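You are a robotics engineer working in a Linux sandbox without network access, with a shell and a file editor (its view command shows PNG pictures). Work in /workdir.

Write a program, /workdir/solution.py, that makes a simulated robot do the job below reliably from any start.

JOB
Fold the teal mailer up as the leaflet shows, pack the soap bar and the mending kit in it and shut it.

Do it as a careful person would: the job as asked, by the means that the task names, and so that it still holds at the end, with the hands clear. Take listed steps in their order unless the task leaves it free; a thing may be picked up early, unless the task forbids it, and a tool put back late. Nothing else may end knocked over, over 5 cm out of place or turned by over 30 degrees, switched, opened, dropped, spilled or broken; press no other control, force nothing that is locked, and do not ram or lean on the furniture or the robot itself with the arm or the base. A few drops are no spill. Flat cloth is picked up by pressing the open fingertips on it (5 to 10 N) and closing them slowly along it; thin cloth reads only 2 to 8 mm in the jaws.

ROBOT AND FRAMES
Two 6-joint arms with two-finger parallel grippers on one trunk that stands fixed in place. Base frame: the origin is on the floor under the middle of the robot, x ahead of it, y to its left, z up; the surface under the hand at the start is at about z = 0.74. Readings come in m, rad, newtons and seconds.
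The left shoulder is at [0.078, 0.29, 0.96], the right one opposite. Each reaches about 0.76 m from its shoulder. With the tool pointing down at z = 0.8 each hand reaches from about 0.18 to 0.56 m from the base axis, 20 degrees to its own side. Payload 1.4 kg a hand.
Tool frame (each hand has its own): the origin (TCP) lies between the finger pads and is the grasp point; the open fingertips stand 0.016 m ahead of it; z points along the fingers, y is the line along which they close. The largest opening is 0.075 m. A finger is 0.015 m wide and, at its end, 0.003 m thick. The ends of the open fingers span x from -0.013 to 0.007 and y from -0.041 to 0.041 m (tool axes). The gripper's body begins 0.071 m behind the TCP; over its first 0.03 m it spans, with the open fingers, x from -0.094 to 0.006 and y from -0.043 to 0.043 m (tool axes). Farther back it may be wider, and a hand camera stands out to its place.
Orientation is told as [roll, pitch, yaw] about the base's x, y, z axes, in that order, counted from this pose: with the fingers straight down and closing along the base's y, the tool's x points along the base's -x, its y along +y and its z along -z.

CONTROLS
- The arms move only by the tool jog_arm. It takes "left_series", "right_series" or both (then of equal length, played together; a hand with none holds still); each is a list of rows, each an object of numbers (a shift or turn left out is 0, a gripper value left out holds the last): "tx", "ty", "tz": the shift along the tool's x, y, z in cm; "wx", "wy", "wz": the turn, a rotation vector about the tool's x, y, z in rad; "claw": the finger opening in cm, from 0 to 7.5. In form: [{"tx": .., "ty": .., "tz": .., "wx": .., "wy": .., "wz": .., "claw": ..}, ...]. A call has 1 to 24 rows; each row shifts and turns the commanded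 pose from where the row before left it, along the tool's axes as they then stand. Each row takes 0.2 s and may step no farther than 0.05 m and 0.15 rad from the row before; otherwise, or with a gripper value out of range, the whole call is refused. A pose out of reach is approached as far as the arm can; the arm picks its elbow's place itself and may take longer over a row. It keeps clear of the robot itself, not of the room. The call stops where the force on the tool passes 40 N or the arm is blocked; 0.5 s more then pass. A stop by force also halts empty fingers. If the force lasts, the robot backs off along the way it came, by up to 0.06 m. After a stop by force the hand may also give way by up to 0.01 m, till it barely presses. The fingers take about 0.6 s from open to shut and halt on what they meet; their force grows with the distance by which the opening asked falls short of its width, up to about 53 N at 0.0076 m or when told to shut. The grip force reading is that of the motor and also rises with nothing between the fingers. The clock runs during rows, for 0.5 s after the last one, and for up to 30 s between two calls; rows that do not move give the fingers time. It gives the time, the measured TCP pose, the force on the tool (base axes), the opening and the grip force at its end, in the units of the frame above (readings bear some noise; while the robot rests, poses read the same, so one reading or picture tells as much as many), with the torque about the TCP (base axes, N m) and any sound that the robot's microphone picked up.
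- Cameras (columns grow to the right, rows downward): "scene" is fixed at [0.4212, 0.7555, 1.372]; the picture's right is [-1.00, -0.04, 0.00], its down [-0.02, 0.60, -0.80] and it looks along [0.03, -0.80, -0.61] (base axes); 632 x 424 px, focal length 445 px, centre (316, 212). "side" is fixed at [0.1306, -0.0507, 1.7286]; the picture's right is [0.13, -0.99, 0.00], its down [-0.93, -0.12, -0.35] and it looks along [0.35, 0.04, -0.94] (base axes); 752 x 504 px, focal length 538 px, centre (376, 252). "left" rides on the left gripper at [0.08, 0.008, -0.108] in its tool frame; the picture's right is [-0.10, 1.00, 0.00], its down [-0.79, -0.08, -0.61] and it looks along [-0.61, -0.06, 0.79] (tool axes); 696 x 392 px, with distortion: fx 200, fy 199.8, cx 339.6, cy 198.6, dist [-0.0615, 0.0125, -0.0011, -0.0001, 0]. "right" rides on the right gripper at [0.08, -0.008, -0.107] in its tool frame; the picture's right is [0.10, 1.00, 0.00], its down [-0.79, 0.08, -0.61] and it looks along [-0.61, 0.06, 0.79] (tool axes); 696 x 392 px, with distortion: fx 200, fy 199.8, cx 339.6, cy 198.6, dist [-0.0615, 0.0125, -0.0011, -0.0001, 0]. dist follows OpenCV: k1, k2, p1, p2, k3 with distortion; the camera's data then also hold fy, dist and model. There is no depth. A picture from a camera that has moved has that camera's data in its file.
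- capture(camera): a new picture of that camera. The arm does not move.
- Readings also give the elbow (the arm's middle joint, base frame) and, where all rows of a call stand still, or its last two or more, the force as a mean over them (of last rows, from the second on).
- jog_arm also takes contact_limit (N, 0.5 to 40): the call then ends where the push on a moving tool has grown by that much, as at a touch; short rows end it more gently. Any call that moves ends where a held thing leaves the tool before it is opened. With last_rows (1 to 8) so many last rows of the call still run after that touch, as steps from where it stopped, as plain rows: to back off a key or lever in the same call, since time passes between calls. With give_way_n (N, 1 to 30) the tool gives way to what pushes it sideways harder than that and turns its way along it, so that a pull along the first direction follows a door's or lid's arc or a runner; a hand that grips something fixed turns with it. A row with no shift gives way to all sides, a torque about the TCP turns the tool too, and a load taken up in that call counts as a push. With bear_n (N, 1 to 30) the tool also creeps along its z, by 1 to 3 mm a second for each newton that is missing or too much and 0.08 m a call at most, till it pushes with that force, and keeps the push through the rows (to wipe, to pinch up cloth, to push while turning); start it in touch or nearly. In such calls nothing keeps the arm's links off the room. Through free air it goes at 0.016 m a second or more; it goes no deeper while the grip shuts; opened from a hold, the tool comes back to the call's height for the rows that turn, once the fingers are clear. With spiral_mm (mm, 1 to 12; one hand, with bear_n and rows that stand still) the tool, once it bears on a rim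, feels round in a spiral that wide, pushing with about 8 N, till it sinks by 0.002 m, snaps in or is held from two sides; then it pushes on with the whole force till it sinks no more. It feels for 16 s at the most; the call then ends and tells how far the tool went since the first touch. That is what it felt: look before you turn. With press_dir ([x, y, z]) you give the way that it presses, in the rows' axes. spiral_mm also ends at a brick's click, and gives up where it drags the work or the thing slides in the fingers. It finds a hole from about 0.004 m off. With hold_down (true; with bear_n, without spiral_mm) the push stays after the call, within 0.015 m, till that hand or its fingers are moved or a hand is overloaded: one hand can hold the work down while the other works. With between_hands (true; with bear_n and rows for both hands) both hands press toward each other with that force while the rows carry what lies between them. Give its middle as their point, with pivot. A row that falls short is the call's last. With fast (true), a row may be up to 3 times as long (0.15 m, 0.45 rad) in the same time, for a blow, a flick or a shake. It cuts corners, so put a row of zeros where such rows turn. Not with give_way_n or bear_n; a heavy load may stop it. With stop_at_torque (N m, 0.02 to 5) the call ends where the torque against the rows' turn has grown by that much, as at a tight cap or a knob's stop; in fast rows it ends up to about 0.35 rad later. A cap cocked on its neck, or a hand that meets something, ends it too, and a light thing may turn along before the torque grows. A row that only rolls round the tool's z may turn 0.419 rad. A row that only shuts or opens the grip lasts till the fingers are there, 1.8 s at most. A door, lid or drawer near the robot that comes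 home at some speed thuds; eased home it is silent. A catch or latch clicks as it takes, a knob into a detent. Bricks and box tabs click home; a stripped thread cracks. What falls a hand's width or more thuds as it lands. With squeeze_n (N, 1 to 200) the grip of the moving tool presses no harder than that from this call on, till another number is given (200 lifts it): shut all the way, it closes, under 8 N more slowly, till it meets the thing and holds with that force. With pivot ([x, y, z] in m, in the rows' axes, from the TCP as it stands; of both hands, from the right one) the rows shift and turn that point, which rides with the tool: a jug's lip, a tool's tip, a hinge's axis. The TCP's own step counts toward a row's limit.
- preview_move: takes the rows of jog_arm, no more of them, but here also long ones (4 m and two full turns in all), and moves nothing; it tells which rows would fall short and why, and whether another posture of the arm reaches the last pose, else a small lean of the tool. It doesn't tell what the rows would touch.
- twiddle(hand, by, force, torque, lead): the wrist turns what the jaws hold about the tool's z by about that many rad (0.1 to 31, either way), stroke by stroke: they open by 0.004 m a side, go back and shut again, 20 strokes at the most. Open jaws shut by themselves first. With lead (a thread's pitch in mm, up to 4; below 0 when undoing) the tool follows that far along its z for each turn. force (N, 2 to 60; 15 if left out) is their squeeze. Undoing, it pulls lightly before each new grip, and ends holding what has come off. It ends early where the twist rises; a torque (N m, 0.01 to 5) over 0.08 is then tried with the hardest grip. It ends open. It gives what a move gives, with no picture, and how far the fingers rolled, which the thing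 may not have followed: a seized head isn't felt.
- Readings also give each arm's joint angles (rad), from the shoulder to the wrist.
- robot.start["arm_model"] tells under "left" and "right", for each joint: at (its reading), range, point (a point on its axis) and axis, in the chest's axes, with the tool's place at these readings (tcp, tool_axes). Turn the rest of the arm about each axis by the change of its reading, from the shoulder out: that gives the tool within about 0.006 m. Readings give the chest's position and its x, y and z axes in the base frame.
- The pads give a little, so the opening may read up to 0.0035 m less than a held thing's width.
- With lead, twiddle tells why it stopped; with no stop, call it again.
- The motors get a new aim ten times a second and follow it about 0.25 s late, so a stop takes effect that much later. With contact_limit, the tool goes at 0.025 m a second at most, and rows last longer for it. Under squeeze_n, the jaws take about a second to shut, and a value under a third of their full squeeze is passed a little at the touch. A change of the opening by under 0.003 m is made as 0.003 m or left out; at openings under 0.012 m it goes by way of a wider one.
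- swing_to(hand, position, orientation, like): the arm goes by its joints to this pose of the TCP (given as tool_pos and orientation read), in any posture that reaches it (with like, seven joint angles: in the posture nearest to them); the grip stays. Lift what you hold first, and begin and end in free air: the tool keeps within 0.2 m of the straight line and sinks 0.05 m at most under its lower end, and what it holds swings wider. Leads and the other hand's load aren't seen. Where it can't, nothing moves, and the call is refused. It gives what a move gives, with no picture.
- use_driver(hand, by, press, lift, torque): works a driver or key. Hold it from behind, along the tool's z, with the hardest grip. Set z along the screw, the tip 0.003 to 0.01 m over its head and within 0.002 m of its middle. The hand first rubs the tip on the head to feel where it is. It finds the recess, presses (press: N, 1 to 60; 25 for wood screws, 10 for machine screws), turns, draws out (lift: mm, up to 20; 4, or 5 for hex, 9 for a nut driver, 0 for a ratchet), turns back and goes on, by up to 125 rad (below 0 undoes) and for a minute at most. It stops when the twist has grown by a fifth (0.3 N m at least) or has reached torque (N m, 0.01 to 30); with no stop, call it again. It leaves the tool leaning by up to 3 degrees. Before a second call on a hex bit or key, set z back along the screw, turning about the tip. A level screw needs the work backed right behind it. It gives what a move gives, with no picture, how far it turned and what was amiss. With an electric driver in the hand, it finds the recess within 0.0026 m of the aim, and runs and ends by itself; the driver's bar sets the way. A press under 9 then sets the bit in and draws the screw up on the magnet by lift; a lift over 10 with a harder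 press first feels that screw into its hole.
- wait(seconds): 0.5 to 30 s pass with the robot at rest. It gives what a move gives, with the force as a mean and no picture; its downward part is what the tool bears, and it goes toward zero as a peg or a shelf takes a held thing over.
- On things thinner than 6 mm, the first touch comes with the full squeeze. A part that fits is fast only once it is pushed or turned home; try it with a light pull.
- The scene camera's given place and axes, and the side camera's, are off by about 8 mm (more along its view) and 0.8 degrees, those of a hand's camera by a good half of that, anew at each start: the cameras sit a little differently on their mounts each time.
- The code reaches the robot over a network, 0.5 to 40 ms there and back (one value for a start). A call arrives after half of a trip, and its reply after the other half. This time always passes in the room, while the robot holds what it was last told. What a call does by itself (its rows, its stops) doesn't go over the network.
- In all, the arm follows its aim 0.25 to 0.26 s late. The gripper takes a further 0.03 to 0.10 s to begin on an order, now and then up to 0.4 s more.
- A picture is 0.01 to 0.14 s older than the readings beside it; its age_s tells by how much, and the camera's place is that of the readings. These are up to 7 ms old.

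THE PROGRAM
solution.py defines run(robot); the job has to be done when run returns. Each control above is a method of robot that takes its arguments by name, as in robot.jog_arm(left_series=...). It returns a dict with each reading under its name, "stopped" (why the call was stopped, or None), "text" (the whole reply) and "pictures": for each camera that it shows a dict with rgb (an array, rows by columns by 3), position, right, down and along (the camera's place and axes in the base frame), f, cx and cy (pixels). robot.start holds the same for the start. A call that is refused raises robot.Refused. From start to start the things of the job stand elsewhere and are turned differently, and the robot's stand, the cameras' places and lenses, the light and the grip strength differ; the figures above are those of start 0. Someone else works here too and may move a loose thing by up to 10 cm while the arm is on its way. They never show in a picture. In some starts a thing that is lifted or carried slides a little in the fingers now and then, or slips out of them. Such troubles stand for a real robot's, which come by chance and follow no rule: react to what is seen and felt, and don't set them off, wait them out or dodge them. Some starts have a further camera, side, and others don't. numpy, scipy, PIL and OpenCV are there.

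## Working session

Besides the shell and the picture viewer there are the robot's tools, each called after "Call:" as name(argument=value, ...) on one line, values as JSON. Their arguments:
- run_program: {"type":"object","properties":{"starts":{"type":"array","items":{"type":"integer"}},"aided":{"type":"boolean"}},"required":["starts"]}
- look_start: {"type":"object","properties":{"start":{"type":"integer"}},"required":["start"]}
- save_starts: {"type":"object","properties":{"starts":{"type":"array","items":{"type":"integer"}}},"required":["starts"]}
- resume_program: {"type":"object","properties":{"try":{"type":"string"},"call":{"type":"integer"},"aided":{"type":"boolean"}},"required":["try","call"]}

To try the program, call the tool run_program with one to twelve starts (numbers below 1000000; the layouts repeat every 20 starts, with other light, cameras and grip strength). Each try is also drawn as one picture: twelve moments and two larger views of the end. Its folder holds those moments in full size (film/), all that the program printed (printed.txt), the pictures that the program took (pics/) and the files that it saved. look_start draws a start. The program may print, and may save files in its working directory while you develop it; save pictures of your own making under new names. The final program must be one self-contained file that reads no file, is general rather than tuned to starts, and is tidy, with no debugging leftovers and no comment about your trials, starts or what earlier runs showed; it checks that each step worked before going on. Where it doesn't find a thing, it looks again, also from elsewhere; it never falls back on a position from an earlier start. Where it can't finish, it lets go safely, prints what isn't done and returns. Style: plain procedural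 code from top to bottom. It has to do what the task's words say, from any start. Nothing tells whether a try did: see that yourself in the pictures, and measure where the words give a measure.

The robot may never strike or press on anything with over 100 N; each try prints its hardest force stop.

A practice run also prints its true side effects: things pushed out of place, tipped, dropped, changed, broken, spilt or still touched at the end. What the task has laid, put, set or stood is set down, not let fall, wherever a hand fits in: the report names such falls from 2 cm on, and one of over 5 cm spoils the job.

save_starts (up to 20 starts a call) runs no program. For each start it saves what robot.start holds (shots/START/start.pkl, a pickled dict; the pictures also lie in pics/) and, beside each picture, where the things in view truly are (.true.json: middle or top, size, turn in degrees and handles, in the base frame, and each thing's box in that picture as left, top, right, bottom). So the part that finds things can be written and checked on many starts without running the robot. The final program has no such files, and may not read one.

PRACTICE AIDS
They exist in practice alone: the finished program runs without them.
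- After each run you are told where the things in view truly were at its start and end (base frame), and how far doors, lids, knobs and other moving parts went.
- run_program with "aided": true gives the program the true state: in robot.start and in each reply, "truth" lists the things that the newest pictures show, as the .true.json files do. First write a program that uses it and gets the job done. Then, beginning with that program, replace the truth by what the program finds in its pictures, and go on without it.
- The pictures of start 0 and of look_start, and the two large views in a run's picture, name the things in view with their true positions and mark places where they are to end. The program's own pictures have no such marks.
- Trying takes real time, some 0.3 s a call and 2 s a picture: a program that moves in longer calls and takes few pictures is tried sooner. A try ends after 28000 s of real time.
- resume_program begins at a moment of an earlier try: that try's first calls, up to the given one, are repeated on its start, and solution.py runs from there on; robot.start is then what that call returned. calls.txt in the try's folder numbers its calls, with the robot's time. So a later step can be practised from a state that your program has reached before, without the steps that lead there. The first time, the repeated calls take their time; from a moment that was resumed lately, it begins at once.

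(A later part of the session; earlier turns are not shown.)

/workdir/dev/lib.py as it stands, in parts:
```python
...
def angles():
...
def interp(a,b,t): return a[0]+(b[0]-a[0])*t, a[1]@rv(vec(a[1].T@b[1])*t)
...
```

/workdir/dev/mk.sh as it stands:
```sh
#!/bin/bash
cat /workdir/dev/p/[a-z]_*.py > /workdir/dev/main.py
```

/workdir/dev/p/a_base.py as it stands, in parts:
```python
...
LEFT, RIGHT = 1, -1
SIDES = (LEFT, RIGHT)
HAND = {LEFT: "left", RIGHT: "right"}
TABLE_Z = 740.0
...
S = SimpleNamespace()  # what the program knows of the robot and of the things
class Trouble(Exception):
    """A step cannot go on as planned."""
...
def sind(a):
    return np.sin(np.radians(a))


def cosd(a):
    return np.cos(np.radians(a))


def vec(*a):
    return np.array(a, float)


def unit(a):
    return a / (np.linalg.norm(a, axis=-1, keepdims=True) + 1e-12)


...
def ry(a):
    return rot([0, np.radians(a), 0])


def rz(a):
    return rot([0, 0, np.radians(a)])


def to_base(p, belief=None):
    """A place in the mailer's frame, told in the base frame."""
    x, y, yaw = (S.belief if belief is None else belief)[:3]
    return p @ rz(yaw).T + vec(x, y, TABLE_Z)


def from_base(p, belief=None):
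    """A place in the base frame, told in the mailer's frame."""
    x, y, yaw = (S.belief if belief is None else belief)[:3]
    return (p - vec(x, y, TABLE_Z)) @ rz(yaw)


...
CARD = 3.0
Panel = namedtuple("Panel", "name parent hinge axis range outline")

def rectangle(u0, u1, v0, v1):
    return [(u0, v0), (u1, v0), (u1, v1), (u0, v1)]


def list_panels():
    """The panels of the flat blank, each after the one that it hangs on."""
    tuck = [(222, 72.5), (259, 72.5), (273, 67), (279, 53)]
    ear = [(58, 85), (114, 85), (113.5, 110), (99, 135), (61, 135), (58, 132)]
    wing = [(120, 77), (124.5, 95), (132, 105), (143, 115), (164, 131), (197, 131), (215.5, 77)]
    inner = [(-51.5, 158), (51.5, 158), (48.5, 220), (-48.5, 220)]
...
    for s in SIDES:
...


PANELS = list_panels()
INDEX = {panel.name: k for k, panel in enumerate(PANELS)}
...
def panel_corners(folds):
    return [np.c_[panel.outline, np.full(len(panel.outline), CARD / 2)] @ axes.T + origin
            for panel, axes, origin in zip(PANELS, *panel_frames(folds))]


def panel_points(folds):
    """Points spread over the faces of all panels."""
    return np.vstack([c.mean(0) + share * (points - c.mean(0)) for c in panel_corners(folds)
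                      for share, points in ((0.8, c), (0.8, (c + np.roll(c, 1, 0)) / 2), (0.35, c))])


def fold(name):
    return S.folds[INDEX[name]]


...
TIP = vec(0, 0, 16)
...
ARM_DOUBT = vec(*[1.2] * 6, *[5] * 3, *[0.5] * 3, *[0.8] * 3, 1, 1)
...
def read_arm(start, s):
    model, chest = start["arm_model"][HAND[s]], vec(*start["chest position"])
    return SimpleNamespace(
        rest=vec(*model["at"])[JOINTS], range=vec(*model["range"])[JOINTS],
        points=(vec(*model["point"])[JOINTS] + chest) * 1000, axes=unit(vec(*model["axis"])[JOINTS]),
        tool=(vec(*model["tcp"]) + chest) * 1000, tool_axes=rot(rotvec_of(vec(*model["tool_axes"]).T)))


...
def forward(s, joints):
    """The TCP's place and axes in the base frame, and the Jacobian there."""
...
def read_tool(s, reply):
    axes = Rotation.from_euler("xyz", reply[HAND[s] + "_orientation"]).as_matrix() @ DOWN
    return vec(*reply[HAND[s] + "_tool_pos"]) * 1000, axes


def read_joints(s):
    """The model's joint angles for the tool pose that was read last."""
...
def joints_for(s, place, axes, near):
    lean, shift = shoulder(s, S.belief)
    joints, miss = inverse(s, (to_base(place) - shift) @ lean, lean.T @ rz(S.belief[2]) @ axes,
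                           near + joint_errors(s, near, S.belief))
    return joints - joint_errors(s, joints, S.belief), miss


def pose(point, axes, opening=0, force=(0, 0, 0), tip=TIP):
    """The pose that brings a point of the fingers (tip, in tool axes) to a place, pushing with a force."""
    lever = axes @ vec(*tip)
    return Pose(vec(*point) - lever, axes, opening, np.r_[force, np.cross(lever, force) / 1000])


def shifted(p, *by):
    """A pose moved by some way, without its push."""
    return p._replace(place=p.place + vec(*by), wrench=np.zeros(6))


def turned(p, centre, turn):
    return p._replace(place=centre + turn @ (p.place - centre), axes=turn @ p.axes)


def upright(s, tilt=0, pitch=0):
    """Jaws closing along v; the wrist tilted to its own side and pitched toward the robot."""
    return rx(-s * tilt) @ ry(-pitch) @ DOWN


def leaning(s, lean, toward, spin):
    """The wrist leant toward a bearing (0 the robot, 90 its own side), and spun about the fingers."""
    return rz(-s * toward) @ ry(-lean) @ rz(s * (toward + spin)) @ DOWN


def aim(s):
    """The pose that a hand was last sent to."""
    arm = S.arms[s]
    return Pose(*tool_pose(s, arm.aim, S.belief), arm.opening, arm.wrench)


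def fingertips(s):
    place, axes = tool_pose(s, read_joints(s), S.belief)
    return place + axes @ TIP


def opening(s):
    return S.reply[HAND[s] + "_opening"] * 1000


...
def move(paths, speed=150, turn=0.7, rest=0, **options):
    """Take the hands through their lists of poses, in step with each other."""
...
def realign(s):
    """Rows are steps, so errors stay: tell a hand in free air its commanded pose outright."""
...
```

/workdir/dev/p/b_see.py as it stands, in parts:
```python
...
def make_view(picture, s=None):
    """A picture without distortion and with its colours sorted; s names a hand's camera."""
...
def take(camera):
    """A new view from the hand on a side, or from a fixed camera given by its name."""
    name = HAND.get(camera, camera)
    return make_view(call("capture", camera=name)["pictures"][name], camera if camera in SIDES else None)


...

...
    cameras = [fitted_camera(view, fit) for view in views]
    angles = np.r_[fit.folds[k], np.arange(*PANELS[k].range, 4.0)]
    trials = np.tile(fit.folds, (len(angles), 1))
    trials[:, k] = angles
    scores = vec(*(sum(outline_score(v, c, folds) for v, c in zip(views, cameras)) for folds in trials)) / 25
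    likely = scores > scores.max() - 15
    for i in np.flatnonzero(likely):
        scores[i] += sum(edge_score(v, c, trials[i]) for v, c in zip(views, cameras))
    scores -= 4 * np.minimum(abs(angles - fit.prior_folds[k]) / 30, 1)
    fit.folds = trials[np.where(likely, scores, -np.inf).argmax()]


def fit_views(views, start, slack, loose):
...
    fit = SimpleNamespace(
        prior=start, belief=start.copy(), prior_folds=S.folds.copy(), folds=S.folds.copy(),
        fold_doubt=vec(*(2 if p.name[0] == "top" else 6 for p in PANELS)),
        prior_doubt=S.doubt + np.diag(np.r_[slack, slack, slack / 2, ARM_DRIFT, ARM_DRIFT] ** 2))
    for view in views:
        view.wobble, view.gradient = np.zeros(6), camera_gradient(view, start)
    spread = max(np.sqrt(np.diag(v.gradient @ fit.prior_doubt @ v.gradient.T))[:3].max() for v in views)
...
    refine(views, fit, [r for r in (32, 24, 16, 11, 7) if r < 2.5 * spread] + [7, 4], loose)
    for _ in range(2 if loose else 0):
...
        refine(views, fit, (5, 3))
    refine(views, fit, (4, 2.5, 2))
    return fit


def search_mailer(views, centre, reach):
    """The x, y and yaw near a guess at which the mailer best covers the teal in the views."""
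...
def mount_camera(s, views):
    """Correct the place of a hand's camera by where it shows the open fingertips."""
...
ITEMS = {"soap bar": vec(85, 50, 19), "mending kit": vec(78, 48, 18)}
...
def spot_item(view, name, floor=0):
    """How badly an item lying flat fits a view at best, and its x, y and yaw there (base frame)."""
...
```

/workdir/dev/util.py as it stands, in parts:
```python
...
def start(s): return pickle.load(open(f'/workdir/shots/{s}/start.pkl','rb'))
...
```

```bash
cd /workdir/dev; python - <<'E'
s=open('p/b_see.py').read()
s=s.replace('''    """Fit the model to hand views. slack is how far the mailer may have slid (mm); loose gives
    the creases that may have changed much, each with its range."""''','''    """Fit the model to hand views. slack is how far the mailer may have slid; loose names the
    creases that may have changed much."""''')
s=s.replace('''    loose = sorted((INDEX[name], *limits) for name, limits in loose.items())
''','''    loose = sorted(INDEX[name] for name in loose)
''')
s=s.replace("+ [7, 4], [k for k, _, _ in loose])","+ [7, 4], loose)")
s=s.replace('''        for k, low, high in loose:
            scan_fold(views, fit, k, low, high)
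        for k, _, _ in loose:
            fit.prior_folds[k] = fit.folds[k]
''','''        for k in loose:
            scan_fold(views, fit, k)
        fit.prior_folds[loose] = fit.folds[loose]
''')
s=s.replace('''def scan_fold(views, fit, k, low, high):
    """Try one crease at all angles of a range and keep the angle that explains the views best."""''','''def scan_fold(views, fit, k):
    """Try one crease at all its angles and keep the one that explains the views best."""''')
s=s.replace("np.arange(low, high + 1, 4.0)]","np.arange(*PANELS[k].range, 4.0)]")
open('p/b_see.py','w').write(s)
s=open('p/a_base.py').read()
s=s.replace('"name parent hinge axis outline")','"name parent hinge axis range outline")')
a=s.index('    rows = [("floor"'); b=s.index('PANELS = list_panels()')
s=s[:a]+'''    rows = [("floor", None, (0, 0), (0, 1), (0, 0), rectangle(-54, 54, -88, 88)),
            ("front", "floor", (-54, 0), (0, 1), (0, 105), rectangle(-116.5, -54, -85, 85)),
            ("back", "floor", (54, 0), (0, -1), (0, 105), rectangle(54, 117, -85, 85)),
            ("lid", "back", (117, 0), (0, -1), (-44, 93), rectangle(117, 222, -77, 77)),
            ("tuck", "lid", (222, 0), (0, -1), (-8, 93), tuck + [(u, -v) for u, v in tuck[::-1]])]
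    for s in SIDES:
        for name, parent, hinge, limits, outline in (
                ("front ear", "front", 85, (-56, 109), [(-u, v) for u, v in ear]),
                ("back ear", "back", 85, (-56, 109), ear),
                ("wing", "lid", 77, (-20, 109), wing),
                ("outer", "floor", 88, (-2, 91), rectangle(-55.5, 55.5, 88, 151.4)),
                ("top", ("outer", s), 151.4, (0, 93), rectangle(-52, 52, 151.4, 158)),
                ("inner", ("top", s), 158, (0, 105), inner)):
            rows.append(((name, s), parent, (0, s * hinge), (s, 0), limits, [(u, s * v) for u, v in outline]))
    return [Panel(name, parent, vec(*hinge, CARD / 2), vec(*axis, 0), limits, vec(*outline))
            for name, parent, hinge, axis, limits, outline in rows]


'''+s[b:]
open('p/a_base.py','w').write(s)
E
cat > p/c_track.py <<'E'
# ---------------------------------------------------------------- keeping track

def begin(robot):
    S.robot, S.reply, S.clicks = robot, robot.start, 0
    S.arms = {s: read_arm(robot.start, s) for s in SIDES}
    S.belief, S.doubt = np.zeros(37), np.diag(np.r_[0, 0, 0, ARM_DOUBT, ARM_DOUBT] ** 2)
    S.folds, S.loose = np.zeros(len(PANELS)), set()
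    S.fixed_cameras = [name for name in robot.start["pictures"] if name not in HAND.values()]
    S.packed = {}
    for s, arm in S.arms.items():
        arm.aim = arm.sent = read_joints(s)
        arm.opening, arm.wrench, arm.lag, arm.adrift = 75, np.zeros(6), np.zeros(6), True
        place, axes = read_tool(s, robot.start)
        camera = make_view(robot.start["pictures"][HAND[s]], s).given
        arm.mount = (camera[0] - place) @ axes, axes.T @ camera[1]


def expect(angles):
    """Note the angles that creases should have now. The next look measures them afresh."""
    for name, angle in angles.items():
        S.folds[INDEX[name]] = angle
        S.loose.add(name)


def agreement(fit):
    return fit.found.sum() / max(fit.expected.sum(), 60)


def accept(fit):
    S.belief, S.doubt, S.folds, S.loose = fit.belief, fit.doubt, fit.folds, set()


def locate(views, centre, reach):
    """Search for the mailer, and let the hands' views confirm it."""
    fixed = [take(name) for name in S.fixed_cameras]
    for chosen in (fixed, fixed + views, views):
        place = search_mailer(chosen, centre, reach)
        fit = fit_views(views, np.r_[place, S.belief[3:]], 14, S.loose)
        if agreement(fit) > 0.4:
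            return accept(fit)
    raise Trouble("the mailer is not to be seen")


def survey(slack=4):
    """Draw both hands back to where they see the whole mailer, and measure it."""
    move({s: ready(s) for s in SIDES}, rest=1)
    for s in SIDES:
        if S.arms[s].adrift:
            realign(s)
    views = [take(s) for s in SIDES]
    fit = fit_views(views, S.belief, slack, S.loose)
    if agreement(fit) > 0.5:
        accept(fit)
    else:
        locate(views, S.belief[:3], (130, 130, 35))


def glance(*sides, slack=1.5):
    """Measure the mailer from where these hands are, just before they touch it."""
    fit = fit_views([take(s) for s in sides], S.belief, slack, S.loose)
    if agreement(fit) > 0.45:
        accept(fit)
    elif fit.expected.sum() > 120:
        raise Trouble("the mailer is not as it was")


def square_to_robot(x, y, z, axes, claw=75):
    """A pose given by the base frame's x, y and axes and the height over the table."""
    return pose(from_base(vec(x, y, TABLE_Z + z)), rz(-S.belief[2]) @ axes, claw)


def ready(s):
    x, y = np.clip(S.belief[:2], (340, -100), (440, 100))
    return square_to_robot(x - 35, y + s * 170, 135, upright(s, 20, 10))


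def find_mailer():
    """Find the flat blank; where the hands' cameras do not show it, look from elsewhere."""
    for y in (0, 80, -80):
        views = [take(s) for s in SIDES]
        try:
            return locate(views, (390, 0, 0), (210, 290, 180))
        except Trouble:
            move({s: square_to_robot(330, y + s * 170, 200, upright(s, 15, 20)) for s in SIDES}, rest=1)
    locate([take(s) for s in SIDES], (390, 0, 0), (210, 290, 180))


def calibrate():
    """Learn how arms and cameras differ from their readings, by viewing the blank from many sides."""
    x, y = np.clip(S.belief[:2], (350, -60), (410, 60))
    pairs = []
    for ahead, aside, tilt, spin in ((-40, 190, -10, 20), (40, 150, 20, -70), (-10, 125, 30, 0), (20, 170, 0, 50)):
        move({s: square_to_robot(x + ahead, y + s * aside, 95, upright(s, tilt) @ rz(-s * spin)) for s in SIDES}, rest=2)
        pairs.append([take(s) for s in SIDES])
    for s, views in zip(SIDES, zip(*pairs)):
        mount_camera(s, views)
    S.doubt = np.diag(np.r_[10, 10, 3, ARM_DOUBT, ARM_DOUBT] ** 2)
    for views in pairs:
        fit = fit_views(views, S.belief, 0.5, ())
        if agreement(fit) > 0.5:
            accept(fit)


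E
cat > p/d_steps.py <<'E'
# ---------------------------------------------------------------- holding and sliding the mailer

def down(force):
    return vec(0, 0, -force)


def sideways(s, lean=25):
    """Jaws closing along u and the camera outward: the hand fits between front and back wall."""
    return leaning(s, lean, 90, -90)


def bear_down(s, point, axes, force, claw=0, tip=TIP):
    """Come down on a place from above and go on pressing it."""
    touch = pose(point, axes, claw, tip=tip)
    move({s: [shifted(touch, 0, 0, max(90 - point[2], 30)), shifted(touch, 0, 0, 11)]})
    move({s: [touch, pose(point, axes, claw, down(force), tip)]}, speed=40, turn=0.3)


def lift_off(s, height=90):
    move({s: [shifted(aim(s), 0, 0, 0), shifted(aim(s), 0, 0, height)]}, speed=80)


def beside(s):
    """Where a hand turns its body inward before it reaches into the box."""
    return pose((-25, s * 150, 125), sideways(s))


def hold_floor(s, u=5, force=21):
    move({s: beside(s)})
    bear_down(s, (u, s * 38, CARD), sideways(s), force)


def release_floor(s):
    lift_off(s)
    move({s: beside(s)})


def side_done(s):
    return fold(("outer", s)) > 84 and fold(("top", s)) + fold(("inner", s)) > 168


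def drag_contact(s, turn):
    """Where and how a hand bears on the mailer to slide it: point, axes, opening and tip."""
    if side_done(s):
        return vec(0, s * 83, 67), sideways(s, 20), 50, (-3, 0, 16)
    if max(fold("back"), fold("front")) > 20:
        return vec(0, s * 118, CARD), sideways(s, 30), 0, TIP
    frame = rz(-S.belief[2] - turn / 2)
    wish = frame @ vec(0, s * 80, 0) + vec(400 - S.belief[0], -S.belief[1], 0) @ rz(S.belief[2]) * 0.4
    choices = np.clip(wish, (-35, -135, CARD), (35, 135, CARD)), np.clip(wish, (-90, -65, CARD), (190, 65, CARD))
    return min(choices, key=lambda p: np.linalg.norm(p - wish)), frame @ upright(s, 20, 10), 0, TIP


def drag(x, force=4.5):
    """Slide the mailer toward its place square before the robot, with both hands bearing on it."""
    turn = np.clip(-S.belief[2], -50, 50)
    contacts = {s: drag_contact(s, turn) for s in SIDES}

    def along(s, share, height=0, push=0, pull=0):
        point, axes, claw, tip = contacts[s]
        way = from_base(vec(x, 0, TABLE_Z))
        here, there = (rz(turn * t) @ point + way * t for t in (share, share + 0.01))
        return pose(here + (0, 0, height), rz(turn * share) @ axes, claw, down(push) + pull * unit(there - here), tip)

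    move({s: [along(s, 0, 125 - contacts[s][0][2]), along(s, 0, 30)] for s in SIDES})
    glance(*SIDES)
    move({s: [along(s, 0), along(s, 0, push=force)] for s in SIDES}, speed=40, turn=0.3)
    move({s: [along(s, t, 0, force, 0.55 * force) for t in np.linspace(0, 1, 6)] for s in SIDES}, speed=60, turn=0.3)
    move({s: [along(s, 1, push=2), along(s, 1), along(s, 1, 125 - contacts[s][0][2])] for s in SIDES}, speed=80)
    S.belief[:3] = x, 0, S.belief[2] + turn
    survey(slack=10)


def bring_to(x):
    for _ in range(6):
        if (abs(S.belief[:3] - (x, 0, 0)) < (16, 16, 5)).all():
            return
        drag(x)
    raise Trouble("the mailer does not slide to its place")


# ---------------------------------------------------------------- the front and back walls

def curl(s):
    return fold(("top", s)) + fold(("inner", s))


def curl_flaps():
    """Bend the ends of both side flaps up a little, so that a finger gets under them."""
    def outer_finger(s, v, z, inward=0, downward=0):
        return pose((0, s * v, z), upright(s, 8, 5), 75, (0, -s * inward, -downward), (5, s * 37.5, 16))

    def arc(s, angle, force, radius=67):
        return outer_finger(s, 151.4 + radius * cosd(angle), radius * sind(angle), force * cosd(angle), force * sind(angle))

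    move({s: [outer_finger(s, 229, 60), outer_finger(s, 229, 25)] for s in SIDES}, rest=1)
    glance(*SIDES)
    move({s: [outer_finger(s, 229, 0), outer_finger(s, 229, 0, 0, 4), outer_finger(s, 218, 0, 6, 3),
              outer_finger(s, 218, 0, 5, 2)] for s in SIDES}, speed=40, turn=0.3)
    move({s: [outer_finger(s, 217, 12, 5)] + [arc(s, a, 6) for a in (25, 40, 55, 66, 55, 40)]
          + [arc(s, 28, 3), arc(s, 22, 0, 80), outer_finger(s, 232, 70)] for s in SIDES}, speed=60)
    expect({name: angle for s in SIDES for name, angle in ((("top", s), 14), (("inner", s), 4))})


def flap_grip(claw=0, back=0):
    axes = upright(RIGHT, 52, 8)
    return pose(vec(0, -196, 27) - back * axes[:, 2], axes, claw)


def pinch_flap():
    """Take the end of the right side flap by its faces."""
    def lower_finger(v, z):
        return pose((0, -v, z), upright(RIGHT, 52, 8), 26, tip=(0, -13, 16))

    move({RIGHT: [lower_finger(245, 70), lower_finger(238, 25)]}, rest=1)
    glance(RIGHT)
    move({RIGHT: [lower_finger(230, 4), lower_finger(210, 4), lower_finger(200, 18), flap_grip()]}, speed=40, turn=0.3, rest=3)
    if opening(RIGHT) < 1:
        raise Trouble("the side flap is not in the fingers")


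def tip_blank(u, angles, turn=0.35):
    """Tilt the blank, held by its flap, about the line across it at u."""
    move({RIGHT: [turned(flap_grip(), vec(u, 0, 0), ry(-angle)) for angle in angles]}, turn=turn)


def release_flap():
    move({RIGHT: aim(RIGHT)._replace(opening=30)}, rest=2)
    move({RIGHT: [flap_grip(30, 50), pose((-10, -240, 95), upright(RIGHT, 45), 30)]})


def on_wall(end, angle, radius, v, axes, force=0, gap=4):
    """Shut fingers pushing the back (end +1) or front (-1) wall inward, where it stands at an angle."""
    up, inward = vec(end * cosd(angle), 0, sind(angle)), vec(-end * sind(angle), 0, cosd(angle))
    return pose(vec(end * 54, v, CARD / 2) + radius * up - gap * inward, axes, 0, force * inward)


def raise_back_wall():
    """Get the left fingers under the lid, then fold the back wall far over, as it springs halfway back."""
    grounded = fold("back") < 30
    move({LEFT: [pose((90, 250, 80), upright(LEFT, 30, 10)), pose((165, 175, 45), upright(LEFT, 52, 8))]})
    if grounded:
        pinch_flap()
        tip_blank(-116, (8, 18))
    move({LEFT: [pose((170, v, z), upright(LEFT, tilt, 2)) for v, z, tilt in
                 ((140, 25, 55), (100, 25, 62), (55, 25, 66), (55, 45, 66))]}, speed=80)
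    if grounded:
        tip_blank(-116, (10, 6))
        release_flap()
    axes = leaning(RIGHT, 40, 0, -90)
    move({RIGHT: pose((-25, -150, 110), leaning(RIGHT, 30, 30, -45))})
    bear_down(RIGHT, (-22, -15, CARD), axes, 20)
    push = [on_wall(1, angle, radius, v, upright(LEFT, tilt, pitch), force, gap)
            for angle, radius, v, tilt, pitch, force, gap in (
                (35, 115, 55, 66, 2, 1, 8), (50, 112, 55, 66, 0, 1.2, 8), (65, 108, 55, 66, 0, 1.5, 8),
                (75, 100, 50, 65, 0, 1.7, 8), (85, 70, 45, 65, 0, 2.2, 8), (100, 55, 45, 62, 0, 3, 8),
                (115, 55, 45, 60, 0, 3.5, 6), (135, 50, 45, 52, 0, 6, 4), (145, 50, 45, 42, -3, 11, 4),
                (154, 50, 45, 33, -7, 16, 4), (163, 50, 45, 26, -10, 21, 4), (168, 50, 45, 26, -10, 23, 4))]
    ease = [on_wall(1, a, 50, 45, upright(LEFT, np.interp(a, (120, 160), (58, 28)), np.interp(a, (135, 160), (0, -10))),
                    max(a - 90, 0) / 7) for a in range(160, 55, -10)]
    for path, speed in ((push, 50), (ease, 25)):
        move({LEFT: path, RIGHT: [pose((-22, -15, CARD), axes, 0, (np.clip(-0.7 * p.wrench[0], 0, 3), 0, -20)) for p in path]},
             speed=speed, turn=0.35, rest=1)
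    move({LEFT: [pose((100, 120, 50), upright(LEFT, 58)), pose((100, 190, 70), upright(LEFT, 50, 5)),
                 pose((20, 220, 120), upright(LEFT, 35, 8))]})
    lift_off(RIGHT, 70)
    move({RIGHT: pose((-35, -150, 120), leaning(RIGHT, 30, 30, -45))})
    expect({"back": 82, "lid": -21, ("back ear", LEFT): -34, ("back ear", RIGHT): -34, ("wing", LEFT): 15})


def start_front_wall():
    """Hold the front wall down and tilt the rest up about its crease, so that its edge stays off the table."""
    move({LEFT: pose((-70, 110, 100), leaning(LEFT, 22, 30, -60))})
    bear_down(LEFT, (-78, 35, CARD), leaning(LEFT, 25, 20, -90), 14)
    pinch_flap()
    tip_blank(-54, (12, 24, 36, 44, 52))
    tip_blank(-54, (40, 30, 22), turn=0.25)
    lift_off(LEFT, 50)
    tip_blank(-54, (12, 2))
    release_flap()
    move({LEFT: pose((-70, 120, 110), leaning(LEFT, 22, 30, -60))})
    expect({"front": 21})


def raise_front_wall():
    def on_front(angle, force=0):
        return on_wall(-1, angle, 52, 33, leaning(LEFT, min(42, 42 - (angle - 145) / 2), 25, -90), force, 4.5)

    hold_floor(RIGHT, 14)
    axes = leaning(LEFT, 38, 25, -90)
    move({LEFT: [pose((-90, 120, 110), leaning(LEFT, 30, 30, -60)), pose((-135, 40, 80), axes), pose((-138, 30, 35), axes)]}, rest=1)
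    glance(LEFT)
    move({LEFT: [pose((-127, 27, 7), axes), on_front(15)]}, speed=80)
    move({LEFT: [on_front(angle, force) for angle, force in ((35, 1.9), (55, 2.5), (75, 3.2), (90, 3.7), (105, 4.2), (120, 4.7),
                                                             (132, 5), (145, 10), (154, 15), (163, 20), (168, 22))]},
         speed=60, turn=0.3, rest=1)
    move({LEFT: [on_front(a, max(a - 90, 0) / 7) for a in range(160, 55, -10)]}, speed=25)
    move({LEFT: [pose((-110, 60, 90), leaning(LEFT, 30, 25, -90)), pose((-80, 150, 120), leaning(LEFT, 25, 40, -45))]})
    release_floor(RIGHT)
    expect({"front": 87, ("front ear", LEFT): -40, ("front ear", RIGHT): -40})


# ---------------------------------------------------------------- the ears and the sides

WALL = {1: "back", -1: "front"}


def moment(angle, length):
    """About what a crease of this length takes to bend, in N mm."""
    return 0.032 * length * min(angle, 0.35 * angle + 7.8)


def turn_ear(s, end):
    """Sweep one ear in, nearly flat against its wall, so that it springs back to square."""
    axes, height, radius = (leaning(s, 55, 40, 30), 13, 40) if end > 0 else (upright(s, 55, 5), 19, 36)
    wall = fold(WALL[end])
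    up, inward, outward = vec(end * cosd(wall), 0, sind(wall)), vec(-end * sind(wall), 0, cosd(wall)), vec(0, s, 0)

    def on_ear(angle, effort=1.0):
        along, ahead = cosd(angle) * outward + sind(angle) * inward, cosd(angle) * inward - sind(angle) * outward
        return pose(vec(end * 54, s * 85, CARD / 2) + height * up + radius * along - 8 * ahead, axes, 0,
                    effort * moment(angle, 56) / radius * ahead)

    move({s: [pose((end * 112, s * 160, 75), axes), pose((end * 112, s * 118, height), axes)]})
    last = [on_ear(160, 1.5), on_ear(166, 1.8)] if end > 0 else []
    move({s: [on_ear(-30, 0)] + [on_ear(a) for a in (0, 25, 50, 75, 100, 120, 135, 150)] + last}, speed=60, turn=0.3, rest=1)
    move({s: [on_ear(a, max(a - 80, 0) / 70) for a in range(150, 50, -15)]}, speed=30)
    move({s: shifted(on_ear(50, 0), 0, s * 45, 55)})
    expect({(WALL[end] + " ear", s): 87, WALL[end]: wall - 5})


def open_ears(s):
    return [end for end in (1, -1) if fold((WALL[end] + " ear", s)) < 78]


def turn_ears(s):
    hold_floor(-s)
    move({s: pose((-10, s * 200, 95), upright(s, 45, 5))}, rest=1)
    glance(s)
    for end in open_ears(s):
        turn_ear(s, end)
    release_floor(-s)


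def leaning_walls():
    return [end for end in (1, -1) if fold(WALL[end]) < 85]


def right_walls(s):
    """Push the walls that lean outward back upright."""
    for end in leaning_walls():
        axes, height = (upright(s, 68, 5), 30) if end > 0 else (leaning(s, 50, 60, -60), 40)

        def outside(u, v, force=0):
            return pose((end * u, s * v, height), axes, 0, (-end * force, 0, 0))

        clear = max(90, 72 + height * cosd(fold(WALL[end])) / max(sind(fold(WALL[end])), 0.5))
        move({s: [shifted(outside(clear + 10, 165), 0, 0, 35), outside(clear + 5, 110), outside(clear, 62)]})
        move({s: [outside(70, 62, 1), outside(58, 62, 3)]}, speed=40, rest=1)
        move({s: [outside(70, 62), outside(90, 62)]}, speed=30)
        move({s: [outside(95, 110), shifted(outside(80, 170), 0, 0, 40)]})
        expect({WALL[end]: 88})


def straighten_walls():
    hold_floor(LEFT)
    move({RIGHT: pose((-10, -200, 95), upright(RIGHT, 45, 5))}, rest=1)
    glance(RIGHT)
    right_walls(RIGHT)
    release_floor(LEFT)


def roll_side(s):
    """Raise an outer wall, roll its inner wall down over the ears and pinch the two till the tabs click."""
    def on_flap(outer, inner, tilt, claw, radius, inward, downward, pitch=22):
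        v = 88 + 63.4 * cosd(outer) + 6.6 * cosd(outer + inner / 2) + radius * cosd(outer + inner) + 1.5 * sind(outer + inner)
        z = 1.5 + 63.4 * sind(outer) + 6.6 * sind(outer + inner / 2) + radius * sind(outer + inner) - 1.5 * cosd(outer + inner)
        claw = min((90.5 - v) / cosd(tilt), 75) if claw is None else claw
        return pose((-8, s * v, z), upright(s, tilt, pitch), claw, (0, -s * inward, -downward), (0, -s * claw / 2, 16))

    def astride(z, claw, tilt):
        return pose((0, s * 90, z), upright(s, tilt, 22), claw, tip=(0, s * claw / 2, 16))

    hold_floor(-s)
    axes = upright(s, 55, 8)
    move({s: [pose((-8, s * 230, 85), axes), pose((-8, s * 238, 30), axes)]}, rest=1)
    glance(s)
    move({s: [pose((-8, s * 232, 6), axes), pose((-8, s * 208, 6), axes)]}, speed=40, turn=0.3)
    move({s: [on_flap(15, 25, 55, 0, 50, 0, -1, 8), on_flap(40, 25, 55, 0, 48, 1, -1, 10),
              on_flap(65, 30, 55, 40, 45, 1.5, 0, 14), on_flap(90, 40, 55, 65, 42, 2, 0, 18)]}, speed=50, turn=0.4)
    move({s: [on_flap(92, 65, 50, None, 42, 2, 1), on_flap(92, 90, 38, None, 42, 2.5, 1.5),
              on_flap(90, 115, 27, None, 42, 3, 1.5), on_flap(90, 140, 16, None, 42, 3, 1.5)]}, speed=50, turn=0.4)
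    move({s: [astride(25, 36, 8), astride(9, 38, 3)]}, speed=30, turn=0.3)
    move({s: [astride(9, claw, 2) for claw in (30, 24, 18, 12)] + [astride(9, 9, 2)._replace(opening=0)]}, speed=15, rest=3)
    move({s: aim(s)._replace(opening=30)}, rest=3)
    move({s: [shifted(aim(s), 0, 0, 90), shifted(aim(s), -20, s * 70, 115)]})
    release_floor(-s)
    expect({("outer", s): 90, ("top", s): 81, ("inner", s): 98, ("front ear", s): 90, ("back ear", s): 90})
    S.loose -= {("front ear", s), ("back ear", s)}


# ---------------------------------------------------------------- the soap and the kit

def find_item(name):
    """An item's x, y and yaw in the base frame, roughly."""
    error, place = min((spot_item(take(camera), name) for camera in (*S.fixed_cameras, *SIDES)), key=lambda found: found[0])
    for x, y in ((330, 300), (430, 380), (400, 200)):
        if error < 0.15:
            break
        move({s: square_to_robot(x, s * y, 190, upright(s, 5, 10)) for s in SIDES}, rest=1)
        error, place = min((spot_item(take(s), name) for s in SIDES), key=lambda found: found[0])
        move({s: ready(s) for s in SIDES})
    if error > 0.15:
        raise Trouble(f"the {name} is not to be seen")
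    return place


def over_item(s, place, height, claw=75):
    """The hand over an item's middle, its jaws across the item."""
    return square_to_robot(*place[:2], height, rz(place[2]) @ upright(s, 0, 22), claw)


def handier_end(s, place):
    """Of the two ways to face an item, the one that strains the arm less."""
    def strain(place):
        joints, miss = joints_for(s, *over_item(s, place, 100)[:2], S.arms[s].aim)
        return miss + abs(joints[5])

    return min((vec(*place[:2], (place[2] + turn + 180) % 360 - 180) for turn in (0, 180)), key=strain)


def check_held(s, name):
    if abs(opening(s) - ITEMS[name][1]) > 5:
        raise Trouble(f"the {name} is not in the fingers")


def pick_up(s, name, place):
    """Hover over an item till a look confirms its place, then take it."""
    for height in (110, 60, 60, 60, 60):
        place = handier_end(s, place)
        move({s: over_item(s, place, height)}, rest=1)
        error, seen = spot_item(take(s), name)
        if error > 0.15:
            raise Trouble(f"the {name} is no longer where it was")
        settled = height < 100 and error < 0.06 and np.linalg.norm(seen[:2] - place[:2]) < 12
        place = vec(*seen[:2], place[2] + (seen[2] - place[2] + 90) % 180 - 90)
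        if settled:
            break
    else:
        raise Trouble(f"the {name} does not lie as it can be taken")
    move({s: [over_item(s, place, 35), over_item(s, place, 5)]}, speed=60)
    move({s: over_item(s, place, 5, 0)}, rest=3, squeeze_n=30)
    check_held(s, name)
    move({s: over_item(s, place, 20, 0)}, speed=60)
    return place


def put_down(s, name, goal):
    check_held(s, name)
    move({s: [goal, goal._replace(wrench=np.r_[down(2), 0, 0, 0])]}, speed=40)
    move({s: goal._replace(opening=ITEMS[name][1] + 8)}, rest=2, squeeze_n=200)
    move({s: shifted(aim(s), 0, 0, 30)}, speed=80)


def make_room(name):
    """Move an item aside that lies where the blank and the hands need room."""
    place = find_item(name)
    s, (length, width, _) = (LEFT if place[1] > 0 else RIGHT), ITEMS[name]
    if abs(place[1]) - abs(length * sind(place[2]) / 2) - abs(width * cosd(place[2]) / 2) > 285:
        return
    spot = vec(np.clip(place[0], 390, 480), s * 345, 0)
    blank = to_base(np.vstack([panel_points(S.folds), *panel_corners(S.folds)]))
    if np.linalg.norm(blank[:, :2] - spot[:2], axis=1).min() < 60:
        return
    place = pick_up(s, name, place)
    move({s: [over_item(s, place + t * (spot - place), 20, 0) for t in (0.33, 0.67, 1)]}, speed=100)
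    put_down(s, name, over_item(s, spot, 5, 0))
    move({s: [over_item(s, spot, 110), ready(s)]})


def slot(s):
    return vec(4, s * 30, CARD + 4)


def pack(name):
    """Set an item down on its own half of the mailer's floor."""
    place = find_item(name)
    s = LEFT if place[1] > 0 else RIGHT
    half = -s if s in S.packed.values() else s
    place = pick_up(s, name, place)
    goal = pose(slot(half), upright(s, 0, 22))
    stop = vec(S.belief[0] - 25, S.belief[1] + s * 200, S.belief[2])
    move({s: [over_item(s, place + t * (stop - place), 20, 0) for t in (0.33, 0.67, 1)]}, speed=120)
    check_held(s, name)
    move({s: [over_item(s, stop, 95, 0), shifted(goal, -29, 0, 88)]}, speed=120, rest=1)
    check_held(s, name)
    glance(-s)
    move({s: [shifted(goal, 0, 0, 78), shifted(goal, 0, 0, 30)]}, speed=80)
    put_down(s, name, goal)
    move({s: [shifted(aim(s), -20, 0, 70), shifted(aim(s), -30, s * 120, 100)]})
    S.packed[name] = half


# ---------------------------------------------------------------- the lid

LID_HINGE = vec(54, 0, 64.5)


def lid_axes(angle):
    """The directions along a panel that leans forward by an angle, and out of its inner face."""
    return vec(-sind(angle), 0, cosd(angle)), vec(-cosd(angle), 0, -sind(angle))


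def lid_lean():
    return fold("back") + fold("lid") - 90


def hold_item(s):
    axes = leaning(s, 25, 45, -90)
    move({s: pose((-30, s * 130, 125), axes)})
    bear_down(s, (-12, s * 30, 22), axes, 18)


def release_item(s):
    lift_off(s, 80)
    move({s: pose((-30, s * 140, 130), leaning(s, 25, 45, -70))})


def fold_wing(s):
    """Sweep a wing in and pinch it flat on the lid, so that it springs back to square."""
    def on_wing(angle, lid, claw=0, effort=1.3, radius=42, gap=3, hand=None):
        (up, inward), outward = lid_axes(lid), vec(0, s, 0)
        along, ahead = cosd(angle) * outward + sind(angle) * inward, cosd(angle) * inward - sind(angle) * outward
        return pose(LID_HINGE + 57 * up + 77 * outward + radius * along - gap * ahead,
                    ry(-(lid if hand is None else hand)) @ sideways(s, 70), claw,
                    effort * moment(max(angle, 0), 95) / radius * ahead, (0, -s * claw / 2, 16))

    hold_item(-s)
    glance(s)
    behind = on_wing(-20, min(lid_lean(), -10), effort=0, hand=-5)
    move({s: [shifted(behind, -60, s * 70, 10), shifted(behind, 0, s * 45, 0), behind]})
    move({s: [on_wing(angle, lid, claw, 1.6 if angle < 100 else 1.2) for angle, lid, claw in (
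        (10, -8, 0), (25, 2, 0), (45, 8, 20), (70, 7, 50), (90, 3, 60), (105, -3, 58), (120, -10, 50), (135, -14, 42))]},
        speed=50, turn=0.3)
    flat = on_wing(172, -14, 6, 0, 35, 0)
    move({s: flat._replace(opening=30)}, speed=30)
    move({s: flat._replace(opening=0)}, rest=3)
    move({s: [on_wing(145, -14, 42, 0.4), on_wing(130, -14, 52, 0.4), on_wing(110, -14, 60, 0.2), on_wing(85, -14, 60, 0)]}, speed=30)
    move({s: [shifted(aim(s), 0, s * 70, 10), pose((-20, s * 185, 140), upright(s, 25, 15))]})
    release_item(-s)
    expect({("wing", s): 92, "lid": -8})


def fold_tuck():
    """Take the tuck flap by its side edge and twist it forward."""
    def on_tuck(lid, tuck, claw=0, force=0, back=0):
        axes = ry(-lid - tuck) @ sideways(RIGHT, 55)
        point = LID_HINGE + 105 * lid_axes(lid)[0] + 28 * lid_axes(lid + tuck)[0] + (0, -40, 0)
        return pose(point - back * axes[:, 2], axes, claw, (force, 0, 0))

    hold_item(LEFT)
    glance(RIGHT)
    lid, tuck = lid_lean(), fold("tuck")
    move({RIGHT: [shifted(on_tuck(lid, tuck, 50, back=75), -30, -40, 0), on_tuck(lid, tuck, 50, back=60), on_tuck(lid, tuck, 50)]})
    move({RIGHT: on_tuck(lid, tuck)}, rest=3)
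    if opening(RIGHT) < 1:
        raise Trouble("the tuck flap is not in the fingers")
    move({RIGHT: [on_tuck(-8, a, force=1 + a / 40) for a in (20, 45, 70, 86) if a > tuck]}, turn=0.4, rest=2)
    move({RIGHT: [on_tuck(-5, 70, force=1), on_tuck(0, 45)]}, turn=0.4)
    move({RIGHT: on_tuck(0, 45, 30)}, rest=2)
    move({RIGHT: [on_tuck(0, 45, 30, back=70), pose((-20, -170, 200), leaning(RIGHT, 35, 60, -45), 30)]})
    release_item(LEFT)
    expect({"tuck": 38, "lid": 0})


def shut_lid():
    """With one finger on the lid and one on the tuck flap, steer the flap in behind the front wall."""
    def at_corner(lid, tuck, pitch=25, effort=1):
        (up, inward), (along, under) = lid_axes(lid), lid_axes(lid + tuck)
        point = LID_HINGE + 105 * up + 38 * along - 2.5 * under
        claw = np.clip((LID_HINGE - 2.5 * inward - point) @ inward / (vec(cosd(pitch), 0, sind(pitch)) @ inward), 40, 48)
        on_tuck = 4.5 * min(max(tuck - 30, 0), 0.35 * tuck + 7.8) / 38
        on_lid = max(0, 7 * min(lid, 0.35 * lid + 7.8) - on_tuck * (38 + 105 * cosd(tuck))) / 72
        return pose(point + (0, -18, 0), ry(-pitch) @ sideways(RIGHT, 20), claw,
                    effort * (on_tuck * under * (1 if lid > 40 else 0.4) + on_lid * inward), (0, claw / 2, 16))

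    def on_lid(lid, force, radius=72, claw=75):
        up, inward = lid_axes(lid)
        return pose(LID_HINGE + radius * up - 2.5 * inward + (0, -18, 0), ry(-25) @ sideways(RIGHT, 20), claw,
                    force * inward, (0, -claw / 2, 16))

    move({LEFT: pose((-20, 140, 130), leaning(LEFT, 30, 90, 45), 50)})
    bear_down(LEFT, (-8, 84, 69), leaning(LEFT, 35, 90, 90), 15, 50, (6, 0, 16))
    glance(RIGHT)
    behind = at_corner(min(lid_lean() - 8, -10), 30, 12, 0)
    move({RIGHT: [shifted(behind, -110, -130, 20), shifted(behind, -60, 0, 50), shifted(behind, 0, 0, 40), behind]})
    move({RIGHT: [at_corner(*step) for step in ((0, 33, 12), (10, 36, 15), (20, 38, 20), (35, 42), (45, 48), (50, 55))]}, speed=50)
    move({RIGHT: [at_corner(*step) for step in ((52, 63), (52, 70), (53, 85), (54, 100), (54, 110), (54, 117))]}, speed=30, rest=1)
    move({RIGHT: [at_corner(60, 113), at_corner(65, 106)]}, speed=30, rest=1)
    move({RIGHT: [on_lid(67, 3, 68, 60), on_lid(70, 3.5, 70), on_lid(76, 4), on_lid(82, 4), on_lid(90, 5)]}, speed=30, rest=2)
    move({RIGHT: [on_lid(90, 0), shifted(on_lid(90, 0), 0, 0, 50)]}, speed=30)
    move({RIGHT: shifted(aim(RIGHT), 0, -110, 15)})
    lift_off(LEFT, 55)
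    move({LEFT: pose((-20, 150, 135), leaning(LEFT, 30, 90, 45), 50)})
    expect({"lid": 91, "tuck": 88})


E
cat > p/e_job.py <<'E'
# ---------------------------------------------------------------- the job

def back_off():
    """Open the hands and draw them out along their fingers, then up and aside."""
    for s in SIDES:
        move({s: shifted(aim(s), 0, 0, 0)}, squeeze_n=200)
        if opening(s) > 1:
            move({s: aim(s)._replace(opening=min(opening(s) + 18, 75))}, rest=2)
    for s in sorted(SIDES, key=lambda s: -fingertips(s)[2]):
        here = aim(s)
        if fingertips(s)[2] < 120:
            move({s: shifted(here, *(-60 * here.axes[:, 2]))}, speed=80)
        move({s: shifted(aim(s), 0, 0, max(125 - fingertips(s)[2], 0))})
        move({s: shifted(aim(s), 0, s * max(170 - s * fingertips(s)[1], 0), 0)})


def attempt(what, step, done, x, tries=4):
    """Work at a step, with the mailer slid to x, till a look shows it done."""
    for _ in range(tries):
        if done():
            return
        try:
            bring_to(x)
            step()
            survey()
        except Trouble as why:
            print(f"Trouble with {what}: {why}.")
            back_off()
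            S.loose = {panel.name for panel in PANELS[1:]}
            survey(slack=10)
    if not done():
        raise Trouble(f"{what} did not succeed")


def prepare():
    find_mailer()
    calibrate()
    S.flat_x = np.clip(S.belief[0], 347, 420)
    survey()
    for name in ITEMS:
        make_room(name)
    bring_to(S.flat_x)
    for name in ITEMS:
        make_room(name)


WALL_X, LID_X = 435, 400

STEPS = [
    ("curling the side flaps", curl_flaps, lambda: min(map(curl, SIDES)) > 9, None),
    ("raising the back wall", raise_back_wall, lambda: fold("back") > 68, None),
    ("starting the front wall", start_front_wall, lambda: fold("front") > 13, WALL_X),
    ("raising the front wall", raise_front_wall, lambda: fold("front") > 72, WALL_X),
    ("turning the left ears in", lambda: turn_ears(LEFT), lambda: not open_ears(LEFT), WALL_X),
    ("turning the right ears in", lambda: turn_ears(RIGHT), lambda: not open_ears(RIGHT), WALL_X),
    ("straightening the walls", straighten_walls, lambda: not leaning_walls(), WALL_X),
    ("rolling the right side", lambda: roll_side(RIGHT), lambda: side_done(RIGHT), WALL_X),
    ("rolling the left side", lambda: roll_side(LEFT), lambda: side_done(LEFT), WALL_X),
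    ("packing the soap bar", lambda: pack("soap bar"), lambda: "soap bar" in S.packed, LID_X),
    ("packing the mending kit", lambda: pack("mending kit"), lambda: "mending kit" in S.packed, LID_X),
    ("folding the left wing", lambda: fold_wing(LEFT), lambda: fold(("wing", LEFT)) > 84, LID_X),
    ("folding the right wing", lambda: fold_wing(RIGHT), lambda: fold(("wing", RIGHT)) > 84, LID_X),
    ("folding the tuck flap", fold_tuck, lambda: fold("tuck") > 25, LID_X),
    ("shutting the lid", shut_lid, lambda: fold("lid") > 85, LID_X)]


def run(robot):
    begin(robot)
    todo = list(STEPS)
    try:
        prepare()
        while todo:
            what, step, done, x = todo[0]
            attempt(what, step, done, x or S.flat_x)
            todo.pop(0)
        print("The mailer is folded, packed and shut.")
    except Trouble as why:
        print(f"Stopped: {why}. Not done: {', '.join(step[0] for step in todo)}.")
E
rm -f p/c_steps.py; ./mk.sh; python -c "import main; print(len(open('main.py').readlines()))"
python - <<'E'
import sys; sys.path.insert(0,'/workdir/dev')
import util, pickle, numpy as np
st=util.start(0); print(np.degrees(st['arm_model']['left']['range'])); print(st.keys()); print(st['text'][:300])
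d=pickle.load(open('/workdir/runs/079_start0/pic_271.pkl','rb')); print(d['truth'][:4]); print(d['r'].keys())
E
cat /workdir/runs/079_start0/printed.txt | head; tail -3 /workdir/runs/079_start0/calls.txt | cut -c1-200
```

```text
1372
[[-148.0001551   173.00002258]
 [ -88.0000148   118.00008495]
 [   0.            0.        ]
 [   2.00019566  175.00021824]
 [ -88.0000148    88.0000148 ]
 [   2.00019566  178.00022526]
 [-118.00008495  118.00008495]]
dict_keys(['stopped', 'text', 'time', 'left_tool_pos', 'left_orientation', 'left_wrist_force', 'left_ft_torque', 'left_opening', 'left_grip_force', 'left_joint angles', 'left_elbow', 'right_tool_pos', 'right_orientation', 'right_wrist_force', 'right_ft_torque', 'right_opening', 'right_grip_force', 'right_joint angles', 'right_elbow', 'chest position', 'chest axes', 'pictures', 'arm_model'])
time: 0.0
left_tool_pos: [0.3001, 0.1446, 0.9737]
left_orientation: [-0.009, 0.002, 0.0]
left_wrist_force: [-0.8, 0.1, 0.9]
left_ft_torque: [-0.01, -0.04, 0.03]
left_opening: 0.075
left_grip_force: 0.0
left_joint angles: [0.496, 0.194, 0.0, 1.637, 1.307, 1.564, 0.496]
left_elbow: [0.122, 0.266, 1.21
[{'name': 'teal mailer', 'centre': [0.399, -0.004, 0.741], 'size': [0.176, 0.108, 0.003], 'yaw': -92.0, 'tilt': 0, 'foot_top_z': [0.74, 0.743]}, {'name': 'soap bar', 'centre': [0.407, 0.024, 0.752], 'size': [0.085, 0.05, 0.019], 'yaw': -3.0, 'tilt': 0, 'foot_top_z': [0.743, 0.762]}, {'name': 'teal mailer inside', 'top': [0.403, -0.004, 0.743], 'size': [0.132, 0.081], 'yaw': -92.0}, {'name': 'mending kit', 'centre': [0.403, -0.037, 0.752], 'size': [0.078, 0.048, 0.018], 'yaw': 179.0, 'tilt': 0, 'foot_top_z': [0.743, 0.761]}]
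dict_keys(['stopped', 'time', 'left_tool_pos', 'left_orientation', 'left_wrist_force', 'left_mean force', 'left_ft_torque', 'left_opening', 'left_grip_force', 'left_joint angles', 'left_elbow', 'right_tool_pos', 'right_orientation', 'right_wrist_force', 'right_mean force', 'right_ft_torque', 'right_opening', 'right_grip_force', 'right_joint angles', 'right_elbow', 'chest position', 'chest axes', 'truth'])
269 501.4 s wait
270 501.4 s capture
271 501.4 s capture
```

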